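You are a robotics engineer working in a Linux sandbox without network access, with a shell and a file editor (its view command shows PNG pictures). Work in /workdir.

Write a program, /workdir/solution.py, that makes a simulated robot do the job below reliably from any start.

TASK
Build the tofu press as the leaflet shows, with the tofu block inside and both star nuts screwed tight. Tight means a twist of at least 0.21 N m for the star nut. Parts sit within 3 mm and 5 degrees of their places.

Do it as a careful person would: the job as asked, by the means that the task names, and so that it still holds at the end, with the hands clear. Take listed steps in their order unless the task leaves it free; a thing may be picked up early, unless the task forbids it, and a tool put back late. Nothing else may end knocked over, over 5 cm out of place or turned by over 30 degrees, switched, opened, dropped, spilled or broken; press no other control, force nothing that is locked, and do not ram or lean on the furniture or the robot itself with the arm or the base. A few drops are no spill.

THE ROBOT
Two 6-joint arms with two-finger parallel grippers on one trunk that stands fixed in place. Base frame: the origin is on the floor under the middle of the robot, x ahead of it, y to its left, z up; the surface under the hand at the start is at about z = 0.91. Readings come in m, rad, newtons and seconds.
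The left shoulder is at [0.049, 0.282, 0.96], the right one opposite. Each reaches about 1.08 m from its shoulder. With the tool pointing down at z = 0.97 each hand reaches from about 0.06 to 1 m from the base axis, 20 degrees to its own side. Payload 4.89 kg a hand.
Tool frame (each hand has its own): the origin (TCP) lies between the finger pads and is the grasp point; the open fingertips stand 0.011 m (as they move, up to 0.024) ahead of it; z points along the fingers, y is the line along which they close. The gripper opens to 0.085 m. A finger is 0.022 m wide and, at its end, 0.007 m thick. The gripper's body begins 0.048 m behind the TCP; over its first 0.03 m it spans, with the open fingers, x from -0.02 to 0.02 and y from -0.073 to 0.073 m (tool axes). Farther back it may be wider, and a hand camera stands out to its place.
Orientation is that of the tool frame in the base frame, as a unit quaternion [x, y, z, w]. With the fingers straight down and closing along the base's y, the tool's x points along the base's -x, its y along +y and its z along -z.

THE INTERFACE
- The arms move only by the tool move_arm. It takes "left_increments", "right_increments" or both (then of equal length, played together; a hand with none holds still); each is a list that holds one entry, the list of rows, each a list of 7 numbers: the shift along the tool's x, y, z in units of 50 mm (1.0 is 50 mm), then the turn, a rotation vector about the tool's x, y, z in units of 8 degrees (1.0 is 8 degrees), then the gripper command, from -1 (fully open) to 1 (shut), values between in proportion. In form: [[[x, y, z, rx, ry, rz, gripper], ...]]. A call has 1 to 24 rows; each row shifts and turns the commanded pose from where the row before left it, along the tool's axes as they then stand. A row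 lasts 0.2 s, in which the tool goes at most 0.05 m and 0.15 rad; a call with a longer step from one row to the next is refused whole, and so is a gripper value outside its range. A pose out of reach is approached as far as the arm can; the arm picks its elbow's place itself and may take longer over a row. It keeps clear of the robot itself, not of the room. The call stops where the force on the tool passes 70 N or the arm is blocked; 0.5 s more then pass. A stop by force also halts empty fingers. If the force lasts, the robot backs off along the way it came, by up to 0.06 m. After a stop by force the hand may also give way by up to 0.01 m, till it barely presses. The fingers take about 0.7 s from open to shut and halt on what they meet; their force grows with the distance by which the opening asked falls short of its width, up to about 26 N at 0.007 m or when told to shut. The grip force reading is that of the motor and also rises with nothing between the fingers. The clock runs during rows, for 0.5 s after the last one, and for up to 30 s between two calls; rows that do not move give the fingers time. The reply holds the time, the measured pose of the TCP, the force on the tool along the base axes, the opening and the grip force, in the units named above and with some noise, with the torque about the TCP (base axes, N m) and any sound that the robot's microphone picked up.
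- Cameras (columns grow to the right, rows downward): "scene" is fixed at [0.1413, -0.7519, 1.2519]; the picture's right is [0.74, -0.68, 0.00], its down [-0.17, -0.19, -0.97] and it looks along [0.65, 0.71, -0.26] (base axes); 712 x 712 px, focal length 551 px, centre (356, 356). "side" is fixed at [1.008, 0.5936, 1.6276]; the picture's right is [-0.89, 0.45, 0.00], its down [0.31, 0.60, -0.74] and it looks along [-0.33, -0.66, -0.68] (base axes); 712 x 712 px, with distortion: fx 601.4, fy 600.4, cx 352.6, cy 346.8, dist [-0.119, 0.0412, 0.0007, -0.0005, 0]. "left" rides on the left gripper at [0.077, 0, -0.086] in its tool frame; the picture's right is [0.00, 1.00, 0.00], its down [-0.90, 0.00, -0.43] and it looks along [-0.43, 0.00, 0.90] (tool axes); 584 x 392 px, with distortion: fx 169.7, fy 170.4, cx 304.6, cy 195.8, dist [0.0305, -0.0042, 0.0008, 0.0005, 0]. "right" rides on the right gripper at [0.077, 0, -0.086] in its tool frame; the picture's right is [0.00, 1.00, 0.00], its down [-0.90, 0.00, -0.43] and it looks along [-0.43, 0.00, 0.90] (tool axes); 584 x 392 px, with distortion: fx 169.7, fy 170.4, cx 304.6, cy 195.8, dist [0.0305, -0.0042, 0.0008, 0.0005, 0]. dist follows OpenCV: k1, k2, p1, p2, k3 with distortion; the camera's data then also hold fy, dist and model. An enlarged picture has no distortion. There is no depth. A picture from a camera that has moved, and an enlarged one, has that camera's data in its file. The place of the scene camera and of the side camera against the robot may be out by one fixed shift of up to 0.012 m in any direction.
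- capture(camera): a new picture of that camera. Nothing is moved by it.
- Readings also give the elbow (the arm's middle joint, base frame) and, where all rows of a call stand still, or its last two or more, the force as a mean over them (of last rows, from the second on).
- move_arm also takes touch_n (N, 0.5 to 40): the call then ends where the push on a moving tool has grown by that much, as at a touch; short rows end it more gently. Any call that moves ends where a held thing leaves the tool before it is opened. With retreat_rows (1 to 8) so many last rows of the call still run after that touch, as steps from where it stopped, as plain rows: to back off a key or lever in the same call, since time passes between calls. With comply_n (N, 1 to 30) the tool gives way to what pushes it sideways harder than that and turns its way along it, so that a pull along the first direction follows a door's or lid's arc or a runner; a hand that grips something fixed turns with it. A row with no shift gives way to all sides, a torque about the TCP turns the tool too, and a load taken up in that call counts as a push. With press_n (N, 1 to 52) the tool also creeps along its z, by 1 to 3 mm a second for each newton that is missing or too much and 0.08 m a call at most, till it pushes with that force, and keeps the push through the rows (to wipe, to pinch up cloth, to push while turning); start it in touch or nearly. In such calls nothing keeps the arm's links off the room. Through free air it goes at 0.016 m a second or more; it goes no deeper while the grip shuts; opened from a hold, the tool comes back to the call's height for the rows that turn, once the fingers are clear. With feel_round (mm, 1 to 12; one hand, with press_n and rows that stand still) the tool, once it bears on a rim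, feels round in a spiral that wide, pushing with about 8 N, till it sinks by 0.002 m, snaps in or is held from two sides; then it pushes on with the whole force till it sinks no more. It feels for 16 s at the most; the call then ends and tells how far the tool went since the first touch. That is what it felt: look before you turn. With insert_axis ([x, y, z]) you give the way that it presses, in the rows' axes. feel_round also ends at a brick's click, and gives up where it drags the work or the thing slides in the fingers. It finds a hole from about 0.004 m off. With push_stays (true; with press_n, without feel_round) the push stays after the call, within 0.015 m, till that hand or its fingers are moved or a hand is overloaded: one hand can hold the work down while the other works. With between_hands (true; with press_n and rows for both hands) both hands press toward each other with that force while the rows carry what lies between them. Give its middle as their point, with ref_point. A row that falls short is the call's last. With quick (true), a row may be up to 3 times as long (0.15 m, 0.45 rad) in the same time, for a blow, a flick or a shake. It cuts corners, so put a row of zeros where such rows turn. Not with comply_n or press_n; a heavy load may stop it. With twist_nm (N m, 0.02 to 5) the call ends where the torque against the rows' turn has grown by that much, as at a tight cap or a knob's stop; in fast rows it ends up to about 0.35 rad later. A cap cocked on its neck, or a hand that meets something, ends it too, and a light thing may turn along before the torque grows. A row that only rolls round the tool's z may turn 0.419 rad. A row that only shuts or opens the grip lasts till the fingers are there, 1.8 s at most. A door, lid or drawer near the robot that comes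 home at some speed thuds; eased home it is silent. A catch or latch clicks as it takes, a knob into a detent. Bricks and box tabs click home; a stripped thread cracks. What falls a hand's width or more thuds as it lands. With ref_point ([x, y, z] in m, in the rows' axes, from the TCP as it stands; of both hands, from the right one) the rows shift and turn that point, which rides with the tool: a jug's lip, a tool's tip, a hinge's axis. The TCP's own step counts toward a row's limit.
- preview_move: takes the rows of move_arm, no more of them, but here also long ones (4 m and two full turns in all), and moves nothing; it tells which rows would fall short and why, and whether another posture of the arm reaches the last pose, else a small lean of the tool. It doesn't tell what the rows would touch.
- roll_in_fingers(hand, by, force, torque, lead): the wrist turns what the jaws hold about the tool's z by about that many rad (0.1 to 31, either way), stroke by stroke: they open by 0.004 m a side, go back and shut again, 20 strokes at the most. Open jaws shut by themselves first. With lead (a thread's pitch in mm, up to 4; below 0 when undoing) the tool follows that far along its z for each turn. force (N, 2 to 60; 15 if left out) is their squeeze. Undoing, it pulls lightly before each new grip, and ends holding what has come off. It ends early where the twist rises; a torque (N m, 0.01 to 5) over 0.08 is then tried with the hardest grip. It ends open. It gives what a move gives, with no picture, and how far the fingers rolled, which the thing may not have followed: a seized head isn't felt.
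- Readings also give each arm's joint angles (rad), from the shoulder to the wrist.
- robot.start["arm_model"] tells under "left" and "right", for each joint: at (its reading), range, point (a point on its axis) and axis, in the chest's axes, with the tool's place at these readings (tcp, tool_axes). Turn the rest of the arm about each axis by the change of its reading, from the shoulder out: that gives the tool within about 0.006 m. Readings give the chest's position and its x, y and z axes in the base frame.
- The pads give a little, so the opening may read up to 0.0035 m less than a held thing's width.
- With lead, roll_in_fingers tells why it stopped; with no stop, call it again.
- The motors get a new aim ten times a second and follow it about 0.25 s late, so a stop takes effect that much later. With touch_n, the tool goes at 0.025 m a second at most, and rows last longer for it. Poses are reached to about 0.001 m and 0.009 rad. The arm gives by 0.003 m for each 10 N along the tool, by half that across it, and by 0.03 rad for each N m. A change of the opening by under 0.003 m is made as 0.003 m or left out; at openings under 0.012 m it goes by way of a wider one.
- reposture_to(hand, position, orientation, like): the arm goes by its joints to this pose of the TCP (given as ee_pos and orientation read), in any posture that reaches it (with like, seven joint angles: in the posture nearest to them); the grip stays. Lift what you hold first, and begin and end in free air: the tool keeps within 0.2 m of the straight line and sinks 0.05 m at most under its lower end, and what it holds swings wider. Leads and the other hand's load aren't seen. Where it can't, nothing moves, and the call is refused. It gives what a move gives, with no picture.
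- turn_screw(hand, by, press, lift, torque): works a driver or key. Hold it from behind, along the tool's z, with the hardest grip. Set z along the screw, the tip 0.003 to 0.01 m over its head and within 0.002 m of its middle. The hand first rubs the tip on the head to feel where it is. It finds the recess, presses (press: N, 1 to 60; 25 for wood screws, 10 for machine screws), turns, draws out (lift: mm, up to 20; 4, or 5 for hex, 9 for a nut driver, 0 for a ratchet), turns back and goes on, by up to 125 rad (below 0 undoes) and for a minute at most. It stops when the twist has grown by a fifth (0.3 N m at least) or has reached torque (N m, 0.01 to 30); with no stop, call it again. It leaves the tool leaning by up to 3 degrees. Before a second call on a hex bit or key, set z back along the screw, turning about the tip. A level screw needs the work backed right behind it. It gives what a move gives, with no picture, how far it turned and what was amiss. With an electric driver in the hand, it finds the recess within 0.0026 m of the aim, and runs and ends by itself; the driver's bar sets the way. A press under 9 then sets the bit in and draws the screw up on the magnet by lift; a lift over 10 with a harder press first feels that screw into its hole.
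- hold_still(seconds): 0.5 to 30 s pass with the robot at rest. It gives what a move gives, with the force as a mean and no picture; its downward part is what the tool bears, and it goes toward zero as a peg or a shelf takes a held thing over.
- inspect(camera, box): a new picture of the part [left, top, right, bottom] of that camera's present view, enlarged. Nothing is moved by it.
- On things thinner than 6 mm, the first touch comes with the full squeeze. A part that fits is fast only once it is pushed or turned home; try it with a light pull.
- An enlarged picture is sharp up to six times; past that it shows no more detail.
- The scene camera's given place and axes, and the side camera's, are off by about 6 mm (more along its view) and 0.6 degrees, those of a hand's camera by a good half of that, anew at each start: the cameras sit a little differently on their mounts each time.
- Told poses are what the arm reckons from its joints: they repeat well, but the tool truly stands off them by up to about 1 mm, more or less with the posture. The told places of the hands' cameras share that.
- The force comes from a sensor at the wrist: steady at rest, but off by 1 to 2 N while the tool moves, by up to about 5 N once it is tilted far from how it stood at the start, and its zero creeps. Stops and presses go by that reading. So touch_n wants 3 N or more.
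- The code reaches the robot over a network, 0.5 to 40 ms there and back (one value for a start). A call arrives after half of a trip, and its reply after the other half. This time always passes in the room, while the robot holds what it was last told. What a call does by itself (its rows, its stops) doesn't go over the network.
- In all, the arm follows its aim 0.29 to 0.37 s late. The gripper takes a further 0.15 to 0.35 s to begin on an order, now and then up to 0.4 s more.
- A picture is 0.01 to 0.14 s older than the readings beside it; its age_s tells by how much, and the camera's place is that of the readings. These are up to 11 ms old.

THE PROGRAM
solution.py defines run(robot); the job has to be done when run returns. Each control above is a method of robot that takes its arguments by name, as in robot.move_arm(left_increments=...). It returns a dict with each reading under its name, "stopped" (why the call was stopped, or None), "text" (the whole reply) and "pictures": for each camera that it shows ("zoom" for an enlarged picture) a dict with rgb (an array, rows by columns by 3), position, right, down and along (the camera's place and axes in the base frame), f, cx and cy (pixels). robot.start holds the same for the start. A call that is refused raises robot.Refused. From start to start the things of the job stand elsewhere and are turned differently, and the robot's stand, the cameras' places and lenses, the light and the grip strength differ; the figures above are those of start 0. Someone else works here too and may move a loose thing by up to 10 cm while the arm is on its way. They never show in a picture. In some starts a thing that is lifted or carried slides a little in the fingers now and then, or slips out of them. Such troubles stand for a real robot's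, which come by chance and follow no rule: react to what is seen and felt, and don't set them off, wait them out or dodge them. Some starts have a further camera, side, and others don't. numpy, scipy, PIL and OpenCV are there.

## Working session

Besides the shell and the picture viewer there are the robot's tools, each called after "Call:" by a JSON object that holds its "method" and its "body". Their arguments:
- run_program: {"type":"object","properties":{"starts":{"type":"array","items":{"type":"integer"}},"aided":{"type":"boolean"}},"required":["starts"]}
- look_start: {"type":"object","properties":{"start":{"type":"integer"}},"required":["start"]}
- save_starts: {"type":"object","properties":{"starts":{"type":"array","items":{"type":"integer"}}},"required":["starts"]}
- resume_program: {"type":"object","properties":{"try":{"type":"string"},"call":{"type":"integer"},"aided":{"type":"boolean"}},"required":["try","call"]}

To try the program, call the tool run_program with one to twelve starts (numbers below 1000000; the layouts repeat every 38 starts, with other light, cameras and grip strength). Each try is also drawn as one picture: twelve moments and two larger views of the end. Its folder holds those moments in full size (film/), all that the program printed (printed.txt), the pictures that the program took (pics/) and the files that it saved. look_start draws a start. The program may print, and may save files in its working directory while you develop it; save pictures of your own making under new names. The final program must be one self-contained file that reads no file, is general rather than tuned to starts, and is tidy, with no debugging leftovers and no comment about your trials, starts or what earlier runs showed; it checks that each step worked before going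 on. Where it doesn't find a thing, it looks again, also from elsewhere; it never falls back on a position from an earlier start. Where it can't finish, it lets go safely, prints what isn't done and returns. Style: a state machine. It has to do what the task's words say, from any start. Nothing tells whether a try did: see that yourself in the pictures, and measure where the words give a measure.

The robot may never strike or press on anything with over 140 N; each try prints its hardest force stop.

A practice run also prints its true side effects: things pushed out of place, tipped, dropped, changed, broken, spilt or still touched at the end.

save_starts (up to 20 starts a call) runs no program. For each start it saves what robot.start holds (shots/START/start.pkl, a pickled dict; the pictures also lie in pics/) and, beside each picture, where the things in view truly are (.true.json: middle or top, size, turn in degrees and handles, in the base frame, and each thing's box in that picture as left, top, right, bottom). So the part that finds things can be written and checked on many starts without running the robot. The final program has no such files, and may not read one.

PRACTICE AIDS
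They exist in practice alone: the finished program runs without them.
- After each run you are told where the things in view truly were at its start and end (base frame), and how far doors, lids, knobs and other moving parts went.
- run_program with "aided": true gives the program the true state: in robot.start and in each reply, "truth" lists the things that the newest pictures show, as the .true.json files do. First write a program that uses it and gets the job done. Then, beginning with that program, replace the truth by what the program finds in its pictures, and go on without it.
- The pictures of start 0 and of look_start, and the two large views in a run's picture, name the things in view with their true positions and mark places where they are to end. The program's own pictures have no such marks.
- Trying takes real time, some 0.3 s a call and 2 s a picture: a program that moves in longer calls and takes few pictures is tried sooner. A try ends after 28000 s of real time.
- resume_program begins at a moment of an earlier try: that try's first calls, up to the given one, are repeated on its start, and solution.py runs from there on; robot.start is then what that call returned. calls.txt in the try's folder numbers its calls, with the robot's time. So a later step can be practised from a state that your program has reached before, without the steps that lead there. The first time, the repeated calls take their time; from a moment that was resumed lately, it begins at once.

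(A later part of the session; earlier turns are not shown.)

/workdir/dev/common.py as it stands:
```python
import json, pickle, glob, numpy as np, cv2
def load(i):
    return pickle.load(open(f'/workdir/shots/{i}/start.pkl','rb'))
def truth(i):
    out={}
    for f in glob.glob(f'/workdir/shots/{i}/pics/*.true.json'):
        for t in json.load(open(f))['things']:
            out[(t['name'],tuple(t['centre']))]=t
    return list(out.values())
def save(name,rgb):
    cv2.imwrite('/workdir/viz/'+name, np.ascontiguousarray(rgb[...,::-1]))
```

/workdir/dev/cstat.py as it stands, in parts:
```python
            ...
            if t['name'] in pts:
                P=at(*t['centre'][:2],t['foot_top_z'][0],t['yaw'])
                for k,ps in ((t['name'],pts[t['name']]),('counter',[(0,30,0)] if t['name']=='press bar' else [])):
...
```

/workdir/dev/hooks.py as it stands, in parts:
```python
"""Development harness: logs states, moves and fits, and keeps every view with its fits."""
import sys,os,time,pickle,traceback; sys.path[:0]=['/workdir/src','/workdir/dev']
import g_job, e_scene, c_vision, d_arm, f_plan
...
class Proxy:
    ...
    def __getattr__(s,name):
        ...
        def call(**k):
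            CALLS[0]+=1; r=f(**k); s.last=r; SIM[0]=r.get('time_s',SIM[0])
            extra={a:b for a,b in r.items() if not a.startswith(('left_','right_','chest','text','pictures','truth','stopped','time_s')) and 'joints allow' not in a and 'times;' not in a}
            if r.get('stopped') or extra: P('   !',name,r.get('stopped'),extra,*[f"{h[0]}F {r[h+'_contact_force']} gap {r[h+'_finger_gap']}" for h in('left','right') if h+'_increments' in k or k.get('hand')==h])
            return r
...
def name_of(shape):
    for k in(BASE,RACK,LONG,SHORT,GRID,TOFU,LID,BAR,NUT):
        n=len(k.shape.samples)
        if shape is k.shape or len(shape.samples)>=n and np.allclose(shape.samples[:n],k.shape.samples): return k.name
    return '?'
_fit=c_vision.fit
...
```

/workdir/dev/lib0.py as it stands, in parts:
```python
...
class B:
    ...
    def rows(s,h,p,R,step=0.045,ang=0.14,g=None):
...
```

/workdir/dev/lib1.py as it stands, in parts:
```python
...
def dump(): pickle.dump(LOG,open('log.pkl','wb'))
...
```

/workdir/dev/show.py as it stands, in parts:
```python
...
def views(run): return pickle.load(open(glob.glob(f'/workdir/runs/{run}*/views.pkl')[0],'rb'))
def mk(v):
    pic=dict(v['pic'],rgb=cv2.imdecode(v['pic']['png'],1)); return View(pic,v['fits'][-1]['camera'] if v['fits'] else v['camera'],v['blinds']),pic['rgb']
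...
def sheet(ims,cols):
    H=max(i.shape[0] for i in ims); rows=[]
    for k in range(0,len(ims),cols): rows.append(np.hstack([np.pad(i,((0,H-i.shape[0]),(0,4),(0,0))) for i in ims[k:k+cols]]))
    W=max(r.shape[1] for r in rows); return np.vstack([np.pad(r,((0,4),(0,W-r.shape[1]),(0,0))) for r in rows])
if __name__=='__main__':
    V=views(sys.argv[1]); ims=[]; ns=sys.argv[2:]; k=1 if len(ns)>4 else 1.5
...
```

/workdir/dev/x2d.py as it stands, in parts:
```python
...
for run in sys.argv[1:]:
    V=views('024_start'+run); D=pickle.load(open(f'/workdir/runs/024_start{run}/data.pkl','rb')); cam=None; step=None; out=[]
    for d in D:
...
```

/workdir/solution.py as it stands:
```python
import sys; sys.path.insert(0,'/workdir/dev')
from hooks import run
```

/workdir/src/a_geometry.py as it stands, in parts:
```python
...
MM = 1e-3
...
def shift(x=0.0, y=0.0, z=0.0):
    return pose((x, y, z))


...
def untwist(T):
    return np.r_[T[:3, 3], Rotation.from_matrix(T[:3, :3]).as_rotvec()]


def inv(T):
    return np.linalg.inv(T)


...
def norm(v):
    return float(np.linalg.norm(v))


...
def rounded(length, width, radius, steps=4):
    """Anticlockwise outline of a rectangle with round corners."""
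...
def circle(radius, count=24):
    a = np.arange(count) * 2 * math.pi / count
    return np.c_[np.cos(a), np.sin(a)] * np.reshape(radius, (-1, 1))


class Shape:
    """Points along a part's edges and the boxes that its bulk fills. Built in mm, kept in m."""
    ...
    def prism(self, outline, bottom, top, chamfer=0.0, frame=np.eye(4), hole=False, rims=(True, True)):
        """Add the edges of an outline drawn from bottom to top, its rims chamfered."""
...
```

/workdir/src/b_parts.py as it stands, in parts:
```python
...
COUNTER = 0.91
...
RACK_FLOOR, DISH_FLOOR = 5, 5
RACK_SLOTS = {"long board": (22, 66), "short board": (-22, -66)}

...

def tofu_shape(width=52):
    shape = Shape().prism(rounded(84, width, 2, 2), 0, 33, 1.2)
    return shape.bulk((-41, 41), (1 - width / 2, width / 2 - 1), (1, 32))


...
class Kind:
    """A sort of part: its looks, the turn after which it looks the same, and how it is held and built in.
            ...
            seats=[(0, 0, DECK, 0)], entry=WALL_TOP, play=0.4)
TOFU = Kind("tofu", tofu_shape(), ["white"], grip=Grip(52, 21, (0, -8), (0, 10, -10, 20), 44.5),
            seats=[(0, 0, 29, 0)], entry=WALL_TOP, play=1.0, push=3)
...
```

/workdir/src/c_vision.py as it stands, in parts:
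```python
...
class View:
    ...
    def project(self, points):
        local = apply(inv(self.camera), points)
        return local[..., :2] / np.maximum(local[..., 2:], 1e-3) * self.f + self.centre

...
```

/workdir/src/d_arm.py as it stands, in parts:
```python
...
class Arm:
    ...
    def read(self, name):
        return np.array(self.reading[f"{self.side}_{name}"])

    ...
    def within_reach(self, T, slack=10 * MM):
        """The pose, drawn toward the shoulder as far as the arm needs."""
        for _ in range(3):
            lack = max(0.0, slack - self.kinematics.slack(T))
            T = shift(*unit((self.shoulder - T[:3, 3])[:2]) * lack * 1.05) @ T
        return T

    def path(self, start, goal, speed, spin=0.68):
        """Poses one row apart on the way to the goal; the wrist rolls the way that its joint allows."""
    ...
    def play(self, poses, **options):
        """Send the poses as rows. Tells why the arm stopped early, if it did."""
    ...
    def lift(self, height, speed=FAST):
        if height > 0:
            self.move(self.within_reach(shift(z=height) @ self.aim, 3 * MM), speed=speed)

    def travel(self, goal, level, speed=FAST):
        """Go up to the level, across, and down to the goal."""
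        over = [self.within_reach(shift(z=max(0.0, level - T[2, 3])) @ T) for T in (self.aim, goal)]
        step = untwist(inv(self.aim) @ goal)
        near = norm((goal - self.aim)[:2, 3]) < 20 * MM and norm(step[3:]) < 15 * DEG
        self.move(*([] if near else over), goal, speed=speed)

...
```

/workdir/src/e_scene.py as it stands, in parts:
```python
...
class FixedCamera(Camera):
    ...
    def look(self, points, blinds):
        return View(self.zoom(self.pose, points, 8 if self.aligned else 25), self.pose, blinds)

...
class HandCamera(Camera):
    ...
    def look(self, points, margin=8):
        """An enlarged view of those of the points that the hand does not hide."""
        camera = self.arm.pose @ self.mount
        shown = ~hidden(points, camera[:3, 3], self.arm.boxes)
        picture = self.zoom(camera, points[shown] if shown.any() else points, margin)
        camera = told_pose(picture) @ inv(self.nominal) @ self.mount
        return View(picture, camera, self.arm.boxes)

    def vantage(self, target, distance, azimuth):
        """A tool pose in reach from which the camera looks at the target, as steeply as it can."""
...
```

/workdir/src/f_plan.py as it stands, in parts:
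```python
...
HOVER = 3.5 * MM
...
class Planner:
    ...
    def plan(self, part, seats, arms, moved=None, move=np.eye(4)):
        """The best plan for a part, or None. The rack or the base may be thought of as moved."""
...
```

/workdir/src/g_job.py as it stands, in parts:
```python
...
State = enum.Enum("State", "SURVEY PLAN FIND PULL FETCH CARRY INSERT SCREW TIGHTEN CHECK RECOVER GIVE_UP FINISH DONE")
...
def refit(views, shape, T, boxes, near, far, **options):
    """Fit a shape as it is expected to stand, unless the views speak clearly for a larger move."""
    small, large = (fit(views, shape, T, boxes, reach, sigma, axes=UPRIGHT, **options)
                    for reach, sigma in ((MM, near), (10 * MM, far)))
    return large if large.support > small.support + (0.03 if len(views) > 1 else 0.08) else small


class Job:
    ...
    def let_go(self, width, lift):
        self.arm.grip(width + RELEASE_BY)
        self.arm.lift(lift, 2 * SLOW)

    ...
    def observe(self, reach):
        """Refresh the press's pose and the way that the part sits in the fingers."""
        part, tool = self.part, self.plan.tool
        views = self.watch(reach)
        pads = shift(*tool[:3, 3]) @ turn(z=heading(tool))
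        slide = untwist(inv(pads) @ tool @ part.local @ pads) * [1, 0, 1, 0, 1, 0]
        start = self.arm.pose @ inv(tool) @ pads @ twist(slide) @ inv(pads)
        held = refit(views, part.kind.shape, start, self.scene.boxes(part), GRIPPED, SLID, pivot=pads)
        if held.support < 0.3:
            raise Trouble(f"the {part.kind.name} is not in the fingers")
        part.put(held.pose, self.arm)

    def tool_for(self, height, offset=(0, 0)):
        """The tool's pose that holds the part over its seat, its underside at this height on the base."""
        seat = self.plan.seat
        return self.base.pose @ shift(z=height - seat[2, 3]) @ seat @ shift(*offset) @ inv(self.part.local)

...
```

```bash
cd /workdir && python - <<'E'
s=open('src/b_parts.py').read()
s=s.replace('''def tofu_shape(width=52):
    shape = Shape().prism(rounded(84, width, 2, 2), 0, 33, 1.2)
''','''def tofu_shape(width):
    shape = Shape().prism(rounded(83.6, width, 2, 2), 0, 32.6, 1.2)
''')
s=s.replace('TOFU = Kind("tofu", tofu_shape(), ["white"]','TOFU = Kind("tofu", tofu_shape(51.8), ["white"]')
open('src/b_parts.py','w').write(s)
s=open('src/g_job.py').read()
s=s.replace('''        held = refit(views, part.kind.shape, start,''','''        shape = tofu_shape(self.arm.gap / MM - 0.7) if part.kind is TOFU else part.kind.shape
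        held = refit(views, shape, start,''')
open('src/g_job.py','w').write(s)
s=open('dev/hooks.py').read()
s=s.replace("    return '?'","    return 'tofu'")
open('dev/hooks.py','w').write(s)
E
cat > dev/x3.py <<'E'
"""Drop experiment: open the fingers somewhere on the way, then take pictures."""
import sys,os; sys.path[:0]=['/workdir/src','/workdir/dev']
import hooks
from hooks import *
K=int(os.getcwd().split('start')[-1]); rng=np.random.default_rng(K); DATA=[]
DROPS=[(0,1,2,3,7,8,9),(2,3,4,5,6,8),(4,5,6,7,8,9),(6,7,8,9)][K%4]
def drop(job,share):
    arm=job.arm; goal=arm.within_reach(job.tool_for(HEADROOM-COUNTER)); low=job.tool_for(job.kind.entry+2*HOVER)
    way=[arm.aim,arm.within_reach(shift(z=max(0,goal[2,3]-arm.aim[2,3]))@arm.aim),goal,low]
    poses=[T for a,b in zip(way,way[1:]) for T in arm.path(a,b,CARRY)]
    k=int(share*(len(poses)-1)); 
    if k>18: arm.play(poses[:k-18]); poses=poses[k-18:]; k=18
    poses=(poses+[poses[-1]]*4)[:k+4]; rows=[]; aim=arm.aim; wide=job.plan.width+4*MM
    for i,T in enumerate(poses):
        st,aim=untwist(inv(aim)@T),T
        rows.append([*(st[:3]/ROW_SHIFT).tolist(),*(st[3:]/ROW_TURN).tolist(),1-2*(wide if i>=k else arm.opening)/OPENING])
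    arm.reading=arm.robot.move_arm(**{arm.side+'_increments':[rows]}); arm.aim=arm.pose; arm.opening=wide
    arm.play([arm.aim]*3)
class X(Job):
    def on_carry(s):
        if s.step not in DROPS: return Job.on_carry(s)
        share=rng.uniform(); drop(s,share); part,arm=s.part,s.arm; last=part.pose
        part.put(last,None); s.scene.parts.remove(part); ns=[]; tr={}
        target=np.r_[last[:2,3],COUNTER]
        arm.lift(TRANSIT-arm.aim[2,3])
        for d in((0,0,0),(-.1,-.08,0),(-.08,.1,0)):
            T=s.camera.vantage(target+d,.36,math.pi)
            if T is None: continue
            arm.opening=OPENING; arm.travel(T,TRANSIT)
            ns.append(s.camera.look(target+np.c_[circle(.2),np.zeros(24)]).log['n']); tr[ns[-1]]=arm.robot.last.get('truth')
        sv=s.watcher.look(target+np.c_[circle(.18),np.arange(24)%2*.1],arm.boxes).log['n']
        DATA.append(dict(step=s.step,kind=part.kind.name,share=share,last=last,views=ns,scene=sv,aligned=s.watcher.aligned,truth=tr,
                         parts=[(p.kind.name,p.pose) for p in s.scene.parts]))
        pickle.dump(DATA,open('data.pkl','wb'))
        s.step+=1
        return State.PLAN if s.step<10 else State.DONE
    def on_recover(s):
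        if s.part in s.scene.parts: s.scene.parts.remove(s.part)
        s.let_go(s.arm.gap,40*MM); s.step+=1
        return State.PLAN if s.step<10 else State.DONE
    def on_screw(s): return State.DONE
def run(robot): hooks.run(robot,X)
E
echo "import sys; sys.path.insert(0,'/workdir/dev')
from x3 import run" > solution.py
```

```text
(no output)
```

Call:
{"method": "run_program", "body": {"starts": [12,16,20,13,17,10,26,11], "aided": true}}

```text
start 12: the program ran to its end; ended at 351 s after 205 calls; force stops 0; side effects: none; picture: runs/026_start12/film.png
truly, at the start (base frame, m): press base middle [0.716, 0.088, 0.967], turned 44.0 degrees; long mould board middle [0.867, 0.288, 0.943], turned -138.0 degrees; short mould board middle [0.809, 0.354, 0.94], turned -138.0 degrees; long mould board middle [0.897, 0.256, 0.943], turned -138.0 degrees; short mould board middle [0.838, 0.321, 0.94], turned -138.0 degrees; drain grid middle [0.514, -0.151, 0.914], turned 64.0 degrees; tofu block middle [0.491, 0.059, 0.931], turned -141.0 degrees; pressing lid middle [0.608, -0.06, 0.926], turned -55.0 degrees; press bar middle [0.66, 0.212, 0.917], turned -148.0 degrees; star nut middle [0.423, -0.023, 0.921], turned -43.0 degrees; star nut middle [0.446, -0.099, 0.921], turned -80.0 degrees; tofu dish middle [0.491, 0.059, 0.915], turned -141.0 degrees; trivet middle [0.672, -0.219, 0.919], turned -135.0 degrees; measuring jug middle [0.834, -0.057, 0.982], turned -105.0 degrees
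truly, at the end (base frame, m): press base middle [0.716, 0.088, 0.967], turned 44.0 degrees; long mould board middle [0.661, 0.142, 0.926], turned -137.0 degrees; short mould board middle [0.807, 0.332, 0.938], turned -112.0 degrees; long mould board middle [0.884, 0.262, 0.947], turned -141.0 degrees; short mould board middle [0.809, 0.302, 0.928], turned -126.0 degrees; drain grid middle [0.735, 0.105, 0.934], turned 44.0 degrees; tofu block middle [0.717, 0.087, 0.955], turned -137.0 degrees; pressing lid middle [0.716, 0.088, 0.988], turned 44.0 degrees; press bar middle [0.66, 0.212, 0.917], turned -148.0 degrees; star nut middle [0.413, -0.013, 0.923], turned -52.0 degrees; star nut middle [0.569, -0.163, 0.923], turned -48.0 degrees; tofu dish middle [0.491, 0.059, 0.915], turned -141.0 degrees
truly, parts that move: kitchen scale tare button slides from 0 (shut) to 2 (open) mm: -0 at the start, -0 to -0 on the way, -0 at the end; dial turns from 0 (shut) to 355 (open) degrees: 0 at the start, 0 to 0 on the way, 0 at the end
check: the drain grid does not sit in its place
fetch: the fingers met something on the way to the bar

start 16: the program ran to its end; ended at 344 s after 204 calls; force stops 0; side effects: none; picture: runs/026_start16/film.png
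truly, at the start (base frame, m): press base middle [0.668, -0.013, 0.967], turned -134.0 degrees; long mould board middle [0.82, 0.195, 0.943], turned -145.0 degrees; short mould board middle [0.769, 0.267, 0.94], turned -145.0 degrees; long mould board middle [0.845, 0.159, 0.943], turned -145.0 degrees; short mould board middle [0.794, 0.231, 0.94], turned -145.0 degrees; drain grid middle [0.471, -0.246, 0.914], turned 60.0 degrees; tofu block middle [0.468, -0.105, 0.931], turned -139.0 degrees; pressing lid middle [0.554, -0.176, 0.926], turned 130.0 degrees; press bar middle [0.572, 0.109, 0.917], turned -135.0 degrees; star nut middle [0.351, -0.105, 0.921], turned -114.0 degrees; star nut middle [0.368, -0.194, 0.921], turned 169.0 degrees; tofu dish middle [0.468, -0.105, 0.915], turned -139.0 degrees; trivet middle [0.636, -0.325, 0.919], turned -135.0 degrees; board rack middle [0.807, 0.213, 0.916], turned -145.0 degrees
truly, at the end (base frame, m): press base middle [0.668, -0.013, 0.967], turned -134.0 degrees; long mould board middle [0.728, 0.128, 0.942], turned -134.0 degrees; short mould board middle [0.71, 0.239, 0.928], turned -46.0 degrees; long mould board middle [0.631, 0.083, 0.915], turned -132.0 degrees; short mould board middle [0.793, 0.23, 0.94], turned -144.0 degrees; drain grid middle [0.668, -0.013, 0.934], turned 47.0 degrees; tofu block middle [0.667, -0.013, 0.955], turned -134.0 degrees; pressing lid middle [0.667, -0.015, 0.988], turned -133.0 degrees; press bar middle [0.633, 0.03, 0.937], turned -131.0 degrees; star nut middle [0.703, 0.046, 0.945], turned -37.0 degrees; star nut middle [0.382, -0.23, 0.921], turned -131.0 degrees; board rack middle [0.807, 0.213, 0.917], turned -145.0 degrees; kitchen scale tare button middle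 [0.848, 0.008, 0.929], slid to -0.0 (shut 0.0, open 0.002); lid middle [1.034, 0.185, 1.093], turned -135.0 degrees; soy sauce bottle middle [1.034, 0.185, 1.004], turned -135.0 degrees; measuring jug middle [0.799, -0.162, 0.982], turned -105.0 degrees
truly, parts that move: kitchen scale tare button slides from 0 (shut) to 2 (open) mm: -0 at the start, -0 to -0 on the way, -0 at the end; dial turns from 0 (shut) to 355 (open) degrees: 0 at the start, 0 to 0 on the way, 0 at the end

start 20: the program ran to its end; ended at 461 s after 246 calls; force stops 0; side effects: none; picture: runs/026_start20/film.png
truly, at the start (base frame, m): press base middle [0.759, -0.047, 0.967], turned -132.0 degrees; long mould board middle [0.932, 0.125, 0.943], turned -146.0 degrees; short mould board middle [0.883, 0.198, 0.94], turned -146.0 degrees; long mould board middle [0.957, 0.089, 0.943], turned -146.0 degrees; short mould board middle [0.907, 0.162, 0.94], turned -146.0 degrees; drain grid middle [0.546, -0.307, 0.914], turned -154.0 degrees; tofu block middle [0.542, -0.111, 0.931], turned -134.0 degrees; pressing lid middle [0.643, -0.209, 0.926], turned -15.0 degrees; press bar middle [0.683, 0.058, 0.917], turned -145.0 degrees; star nut middle [0.482, -0.234, 0.921], turned -127.0 degrees; star nut middle [0.394, -0.248, 0.921], turned 159.0 degrees; tofu dish middle [0.542, -0.111, 0.915], turned -134.0 degrees; trivet middle [0.707, -0.396, 0.919], turned -135.0 degrees; measuring jug middle [0.87, -0.233, 0.982], turned -105.0 degrees
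truly, at the end (base frame, m): press base middle [0.717, -0.049, 0.967], turned -147.0 degrees; long mould board middle [0.807, 0.042, 0.956], turned -138.0 degrees; short mould board middle [0.88, 0.201, 0.94], turned -156.0 degrees; long mould board middle [0.91, 0.077, 0.951], turned -153.0 degrees; short mould board middle [0.888, 0.171, 0.934], turned -156.0 degrees; drain grid middle [0.717, -0.049, 0.934], turned -146.0 degrees; tofu block middle [0.717, -0.05, 0.955], turned -147.0 degrees; pressing lid middle [0.717, -0.049, 0.988], turned 33.0 degrees; press bar middle [0.698, 0.032, 0.917], turned -146.0 degrees; star nut middle [0.549, -0.179, 0.921], turned -117.0 degrees; star nut middle [0.401, -0.181, 0.921], turned -171.0 degrees; tofu dish middle [0.542, -0.111, 0.915], turned -134.0 degrees
truly, parts that move: kitchen scale tare button slides from 0 (shut) to 2 (open) mm: -0 at the start, -0 to -0 on the way, -0 at the end; dial turns from 0 (shut) to 355 (open) degrees: 0 at the start, 0 to 0 on the way, 0 at the end
fetch: the short board is not where it was

start 13: the program ran to its end; ended at 333 s after 181 calls; force stops 1, the hardest at 70 N; side effects: tp tofu broken; picture: runs/026_start13/film.png
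truly, at the start (base frame, m): press base middle [0.713, 0.085, 0.967], turned -136.0 degrees; long mould board middle [0.913, 0.264, 0.943], turned -148.0 degrees; short mould board middle [0.867, 0.339, 0.94], turned -148.0 degrees; long mould board middle [0.936, 0.227, 0.943], turned -148.0 degrees; short mould board middle [0.89, 0.302, 0.94], turned -148.0 degrees; drain grid middle [0.549, -0.112, 0.914], turned -43.0 degrees; tofu block middle [0.534, 0.011, 0.931], turned -135.0 degrees; pressing lid middle [0.629, -0.071, 0.926], turned -135.0 degrees; press bar middle [0.664, 0.19, 0.917], turned -136.0 degrees; star nut middle [0.508, -0.177, 0.921], turned -87.0 degrees; star nut middle [0.428, -0.116, 0.921], turned 131.0 degrees; tofu dish middle [0.534, 0.011, 0.915], turned -135.0 degrees
truly, at the end (base frame, m): press base middle [0.713, 0.085, 0.967], turned -136.0 degrees; long mould board middle [0.739, 0.058, 0.952], turned -136.0 degrees; short mould board middle [0.722, 0.105, 0.972], turned 134.0 degrees; long mould board middle [0.686, 0.113, 0.952], turned -136.0 degrees; short mould board middle [0.723, 0.119, 0.954], turned 52.0 degrees; drain grid middle [0.549, -0.112, 0.914], turned -43.0 degrees; tofu block middle [0.533, 0.012, 0.931], turned -137.0 degrees; pressing lid middle [0.63, -0.071, 0.926], turned -134.0 degrees; press bar middle [0.712, 0.085, 1.011], turned -136.0 degrees; star nut middle [0.498, -0.184, 0.921], turned -132.0 degrees; star nut middle [0.774, 0.145, 1.035], turned -171.0 degrees; kitchen scale tare button middle [0.919, 0.079, 0.929], slid to -0.0 (shut 0.0, open 0.002); board rack middle [0.899, 0.286, 0.917], turned -151.0 degrees; measuring jug middle [0.87, -0.092, 0.982], turned -105.0 degrees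; kitchen scale middle [1.018, 0.057, 0.919], turned -135.0 degrees; lid middle [1.104, 0.256, 1.093], turned -135.0 degrees
truly, parts that move: kitchen scale tare button slides from 0 (shut) to 2 (open) mm: -0 at the start, -0 to -0 on the way, -0 at the end
plan: no way to take the drain grid
insert: the press is not where it was
fetch: stopped in row 5 (left hand): the force on the tool passed its limit at 70 N (the readings are from after the stop); the commanded pose is now the measured one
carry: the press is not where it was

start 17: the program ran to its end; ended at 396 s after 245 calls; force stops 0; side effects: tp nut1 is still touched; picture: runs/026_start17/film.png
truly, at the start (base frame, m): press base middle [0.725, -0.089, 0.967], turned -128.0 degrees; long mould board middle [0.892, 0.071, 0.943], turned -134.0 degrees; short mould board middle [0.828, 0.132, 0.94], turned -134.0 degrees; long mould board middle [0.923, 0.041, 0.943], turned -134.0 degrees; short mould board middle [0.86, 0.102, 0.94], turned -134.0 degrees; drain grid middle [0.5, -0.357, 0.914], turned 5.0 degrees; tofu block middle [0.47, -0.168, 0.931], turned -134.0 degrees; pressing lid middle [0.621, -0.218, 0.926], turned -32.0 degrees; press bar middle [0.616, -0.02, 0.917], turned -126.0 degrees; star nut middle [0.564, -0.284, 0.921], turned -16.0 degrees; star nut middle [0.387, -0.256, 0.921], turned -141.0 degrees; tofu dish middle [0.47, -0.168, 0.915], turned -134.0 degrees; trivet middle [0.672, -0.431, 0.919], turned -135.0 degrees; board rack middle [0.876, 0.087, 0.916], turned -134.0 degrees; measuring jug middle [0.834, -0.269, 0.982], turned -105.0 degrees
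truly, at the end (base frame, m): press base middle [0.725, -0.089, 0.967], turned -128.0 degrees; long mould board middle [0.755, -0.114, 0.952], turned -128.0 degrees; short mould board middle [0.81, 0.152, 0.924], turned -133.0 degrees; long mould board middle [0.697, -0.068, 0.952], turned -128.0 degrees; short mould board middle [0.77, -0.035, 0.979], turned 125.0 degrees; drain grid middle [0.629, -0.204, 0.945], turned 31.0 degrees; tofu block middle [0.484, -0.149, 0.935], turned -118.0 degrees; pressing lid middle [0.621, -0.218, 0.926], turned -32.0 degrees; press bar middle [0.724, -0.089, 1.017], turned -128.0 degrees; star nut middle [0.552, -0.237, 0.925], turned -110.0 degrees; star nut middle [0.777, -0.023, 1.082], turned -98.0 degrees; kitchen scale tare button middle [0.883, -0.098, 0.929], slid to -0.0 (shut 0.0, open 0.002); board rack middle [0.876, 0.087, 0.917], turned -134.0 degrees; measuring jug middle [0.834, -0.269, 0.982], turned -105.0 degrees; kitchen scale middle [0.983, -0.12, 0.919], turned -135.0 degrees; lid middle [1.069, 0.079, 1.093], turned -135.0 degrees
truly, parts that move: kitchen scale tare button slides from 0 (shut) to 2 (open) mm: -0 at the start, -0 to -0 on the way, -0 at the end
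fetch: the lid is not where it was
insert: the bar does not go in

start 10: the program ran to its end; ended at 386 s after 233 calls; force stops 0; side effects: none; picture: runs/026_start10/film.png
truly, at the start (base frame, m): press base middle [0.737, 0.009, 0.967], turned -133.0 degrees; long mould board middle [0.911, 0.189, 0.943], turned -156.0 degrees; short mould board middle [0.876, 0.269, 0.94], turned -156.0 degrees; long mould board middle [0.929, 0.148, 0.943], turned -156.0 degrees; short mould board middle [0.893, 0.229, 0.94], turned -156.0 degrees; drain grid middle [0.553, -0.254, 0.914], turned 95.0 degrees; tofu block middle [0.543, -0.074, 0.931], turned -137.0 degrees; pressing lid middle [0.605, -0.139, 0.926], turned -141.0 degrees; press bar middle [0.65, 0.085, 0.917], turned -125.0 degrees; star nut middle [0.409, -0.161, 0.921], turned 0.0 degrees; star nut middle [0.464, -0.191, 0.921], turned 146.0 degrees; tofu dish middle [0.543, -0.074, 0.915], turned -137.0 degrees; trivet middle [0.707, -0.325, 0.919], turned -135.0 degrees
truly, at the end (base frame, m): press base middle [0.737, 0.009, 0.967], turned -133.0 degrees; long mould board middle [0.761, -0.014, 0.952], turned -133.0 degrees; short mould board middle [0.701, -0.027, 0.955], turned 136.0 degrees; long mould board middle [0.711, 0.033, 0.952], turned -133.0 degrees; short mould board middle [0.771, 0.046, 0.955], turned 136.0 degrees; drain grid middle [0.736, 0.01, 0.934], turned 48.0 degrees; tofu block middle [0.541, -0.075, 0.931], turned -139.0 degrees; pressing lid middle [0.735, 0.01, 0.955], turned -134.0 degrees; press bar middle [0.65, 0.084, 0.917], turned -125.0 degrees; star nut middle [0.423, -0.198, 0.921], turned 136.0 degrees; star nut middle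 [0.664, -0.099, 0.923], turned 12.0 degrees; tofu dish middle [0.543, -0.074, 0.915], turned -137.0 degrees
truly, parts that move: kitchen scale tare button slides from 0 (shut) to 2 (open) mm: -0 at the start, -0 to -0 on the way, -0 at the end

start 26: the program ran to its end; ended at 357 s after 214 calls; force stops 0; side effects: none; picture: runs/026_start26/film.png
truly, at the start (base frame, m): press base middle [0.74, 0.013, 0.967], turned -138.0 degrees; long mould board middle [0.908, 0.202, 0.943], turned -150.0 degrees; short mould board middle [0.864, 0.278, 0.94], turned -150.0 degrees; long mould board middle [0.93, 0.164, 0.943], turned -150.0 degrees; short mould board middle [0.886, 0.24, 0.94], turned -150.0 degrees; drain grid middle [0.54, -0.206, 0.914], turned 67.0 degrees; tofu block middle [0.533, -0.041, 0.931], turned -129.0 degrees; pressing lid middle [0.626, -0.097, 0.926], turned 136.0 degrees; press bar middle [0.671, 0.122, 0.917], turned -129.0 degrees; star nut middle [0.412, -0.108, 0.921], turned -56.0 degrees; star nut middle [0.465, -0.17, 0.921], turned -143.0 degrees; tofu dish middle [0.533, -0.041, 0.915], turned -129.0 degrees; trivet middle [0.707, -0.325, 0.919], turned -135.0 degrees
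truly, at the end (base frame, m): press base middle [0.74, 0.013, 0.967], turned -138.0 degrees; long mould board middle [0.762, -0.013, 0.952], turned -138.0 degrees; short mould board middle [0.702, -0.022, 0.955], turned 132.0 degrees; long mould board middle [0.717, 0.038, 0.952], turned -138.0 degrees; short mould board middle [0.777, 0.046, 0.955], turned 132.0 degrees; drain grid middle [0.632, -0.102, 0.946], turned 47.0 degrees; tofu block middle [0.532, -0.039, 0.931], turned -128.0 degrees; pressing lid middle [0.626, -0.097, 0.926], turned 136.0 degrees; press bar middle [0.672, 0.12, 0.917], turned -129.0 degrees; star nut middle [0.772, 0.052, 0.991], turned -52.0 degrees; star nut middle [0.727, -0.014, 0.941], turned -167.0 degrees; board rack middle [0.897, 0.221, 0.917], turned -150.0 degrees; kitchen scale tare button middle [0.919, 0.008, 0.929], slid to -0.0 (shut 0.0, open 0.002); lid middle [1.105, 0.185, 1.093], turned -135.0 degrees; soy sauce bottle middle [1.105, 0.185, 1.004], turned -135.0 degrees; measuring jug middle [0.87, -0.163, 0.982], turned -105.0 degrees
truly, parts that move: kitchen scale tare button slides from 0 (shut) to 2 (open) mm: -0 at the start, -0 to -0 on the way, -0 at the end
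fetch: the lid is not where it was

start 11: the program ran to its end; ended at 384 s after 223 calls; force stops 0; side effects: none; picture: runs/026_start11/film.png
truly, at the start (base frame, m): press base middle [0.665, 0.074, 0.967], turned -142.0 degrees; long mould board middle [0.816, 0.27, 0.943], turned -114.0 degrees; short mould board middle [0.736, 0.305, 0.94], turned -114.0 degrees; long mould board middle [0.857, 0.252, 0.943], turned -114.0 degrees; short mould board middle [0.776, 0.287, 0.94], turned -114.0 degrees; drain grid middle [0.456, -0.182, 0.914], turned -26.0 degrees; tofu block middle [0.448, 0.015, 0.931], turned -131.0 degrees; pressing lid middle [0.517, -0.077, 0.926], turned 42.0 degrees; press bar middle [0.588, 0.175, 0.917], turned -127.0 degrees; star nut middle [0.368, -0.046, 0.921], turned -134.0 degrees; star nut middle [0.347, -0.101, 0.921], turned 154.0 degrees; tofu dish middle [0.448, 0.015, 0.915], turned -131.0 degrees; trivet middle [0.636, -0.255, 0.919], turned -135.0 degrees; measuring jug middle [0.799, -0.092, 0.982], turned -105.0 degrees; board rack middle [0.796, 0.279, 0.916], turned -114.0 degrees
truly, at the end (base frame, m): press base middle [0.665, 0.074, 0.967], turned -142.0 degrees; long mould board middle [0.644, 0.101, 0.952], turned -142.0 degrees; short mould board middle [0.625, 0.043, 0.955], turned 128.0 degrees; long mould board middle [0.686, 0.047, 0.952], turned -142.0 degrees; short mould board middle [0.704, 0.105, 0.955], turned 128.0 degrees; drain grid middle [0.664, 0.074, 0.934], turned 38.0 degrees; tofu block middle [0.665, 0.073, 0.955], turned -142.0 degrees; pressing lid middle [0.518, -0.076, 0.926], turned 42.0 degrees; press bar middle [0.59, 0.172, 0.917],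 turned -131.0 degrees; star nut middle [0.574, 0.052, 0.941], turned -114.0 degrees; star nut middle [0.383, -0.054, 0.921], turned 158.0 degrees; tofu dish middle [0.448, 0.015, 0.915], turned -131.0 degrees
truly, parts that move: kitchen scale tare button slides from 0 (shut) to 2 (open) mm: -0 at the start, -0 to -0 on the way, -0 at the end
```

```bash
cd /workdir && cat > dev/x3a.py <<'E'
import sys,glob; sys.path[:0]=['/workdir/src','/workdir/dev']
from show import *
NAMES={'long board':'long mould','short board':'short mould','drain grid':'drain grid','tofu':'tofu block','lid':'pressing lid','bar':'press bar','star nut':'star nut'}
def cases():
    for f in sorted(glob.glob('/workdir/runs/026_*/data.pkl')):
        run=f.split('/')[-2]; D=pickle.load(open(f,'rb')); V=views(run); old=[]
        for d in D:
            T=[t for tr in d['truth'].values() for t in tr or [] if t['name'].startswith(NAMES[d['kind']])]
            known=[p[:3,3] for n,p in d['parts'] if n==d['kind']]
            T=[t for t in T if not any(norm((np.array(t['centre'])-k)[:2])<.006 and t['tilt']<3 for k in known) and not any(norm(np.array(t['centre'])-o)<.006 for o in old)]
            t=min(T,key=lambda t:norm(np.array(t['centre'][:2])-d['last'][:2,3])) if T else None
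            if t: old.append(np.array(t['centre']))
            yield run,d,V,t
if __name__=='__main__':
    tiles=[]
    for run,d,V,t in cases():
        if not t: print(run,d['step'],'none'); continue
        c=np.array(t['centre']); print(len(tiles),run[9:],d['step'],d['kind'],'share %.2f'%d['share'],'z',round((c[2]-.91)*1000),'tilt',t['tilt'],'foot',round((t['foot_top_z'][0]-.91)*1000),'away',round(norm((c-d['last'][:3,3])[:2])*1000))
        view,rgb=mk(V[d['scene']]); p=view.project(c).astype(int); r=int(.085*view.f/norm(c-view.eye))
        im=cv2.resize(np.pad(rgb,((400,400),(400,400),(0,0)))[p[1]+400-r:p[1]+400+r,p[0]+400-r:p[0]+400+r],(225,225),interpolation=cv2.INTER_AREA)
        cv2.putText(im,str(len(tiles)),(4,16),0,.55,(255,255,0),2); tiles.append(im)
    save('m.png',sheet(tiles,8))
E
python dev/x3a.py | paste - - 
```

```text
0 10 4 drain grid share 0.96 z 24 tilt 0 foot 20 away 2	1 10 5 tofu share 0.21 z 21 tilt 0 foot 5 away 12
2 10 6 lid share 0.83 z 45 tilt 0 foot 29 away 2	3 10 7 bar share 0.15 z 7 tilt 0 foot 0 away 1
4 10 8 star nut share 0.51 z 13 tilt 60 foot -12 away 57	5 10 9 star nut share 0.14 z 11 tilt 180 foot 0 away 39
6 11 6 lid share 0.13 z 16 tilt 0 foot 0 away 2	7 11 7 bar share 0.50 z 7 tilt 0 foot 0 away 71
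8 11 8 star nut share 0.60 z 31 tilt 0 foot 20 away 63	9 11 9 star nut share 0.03 z 11 tilt 180 foot 0 away 60
10 12 0 long board share 0.25 z 37 tilt 15 foot 5 away 79	11 12 1 long board share 0.95 z 16 tilt 115 foot 0 away 44
12 12 2 short board share 0.19 z 18 tilt 90 foot 13 away 29	13 12 3 short board share 0.18 z 28 tilt 90 foot 23 away 15
14 12 8 star nut share 0.35 z 13 tilt 60 foot -5 away 148	15 12 9 star nut share 0.23 z 13 tilt 60 foot -5 away 41
16 13 2 short board share 0.86 z 44 tilt 28 foot 20 away 25	17 13 3 short board share 0.86 z 62 tilt 90 foot 19 away 35
18 13 5 tofu share 0.81 z 21 tilt 0 foot 5 away 193	19 13 6 lid share 0.26 z 16 tilt 0 foot 0 away 9
20 16 0 long board share 0.57 z 5 tilt 90 foot 0 away 73	21 16 1 long board share 0.43 z 46 tilt 4 foot 13 away 59
22 16 2 short board share 0.09 z 30 tilt 14 foot 5 away 5	23 16 3 short board share 0.35 z 18 tilt 90 foot 13 away 90
24 16 7 bar share 0.62 z 27 tilt 0 foot 20 away 53	25 16 8 star nut share 0.02 z 11 tilt 180 foot 0 away 39
26 16 9 star nut share 0.87 z 35 tilt 90 foot 13 away 26	27 17 2 short board share 0.85 z 69 tilt 33 foot 20 away 21
28 17 3 short board share 0.16 z 14 tilt 112 foot 0 away 50	29 17 4 drain grid share 0.56 z 35 tilt 12 foot 20 away 64
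30 17 5 tofu share 0.37 z 25 tilt 4 foot 5 away 90	31 17 8 star nut share 0.21 z 15 tilt 90 foot 0 away 43
32 20 0 long board share 0.28 z 41 tilt 0 foot 13 away 71	33 20 1 long board share 0.46 z 47 tilt 7 foot 12 away 79
34 20 2 short board share 0.12 z 23 tilt 73 foot 10 away 36	35 20 7 bar share 0.52 z 7 tilt 0 foot 0 away 53
36 20 8 star nut share 0.41 z 11 tilt 0 foot 0 away 76	37 20 9 star nut share 0.07 z 11 tilt 180 foot 0 away 67
38 26 4 drain grid share 0.49 z 36 tilt 0 foot 31 away 46	39 26 5 tofu share 0.23 z 21 tilt 0 foot 5 away 10
40 26 7 bar share 0.07 z 7 tilt 0 foot 0 away 10	41 26 8 star nut share 0.71 z 31 tilt 180 foot 20 away 77
42 26 9 star nut share 0.81 z 81 tilt 0 foot 70 away 36	
```

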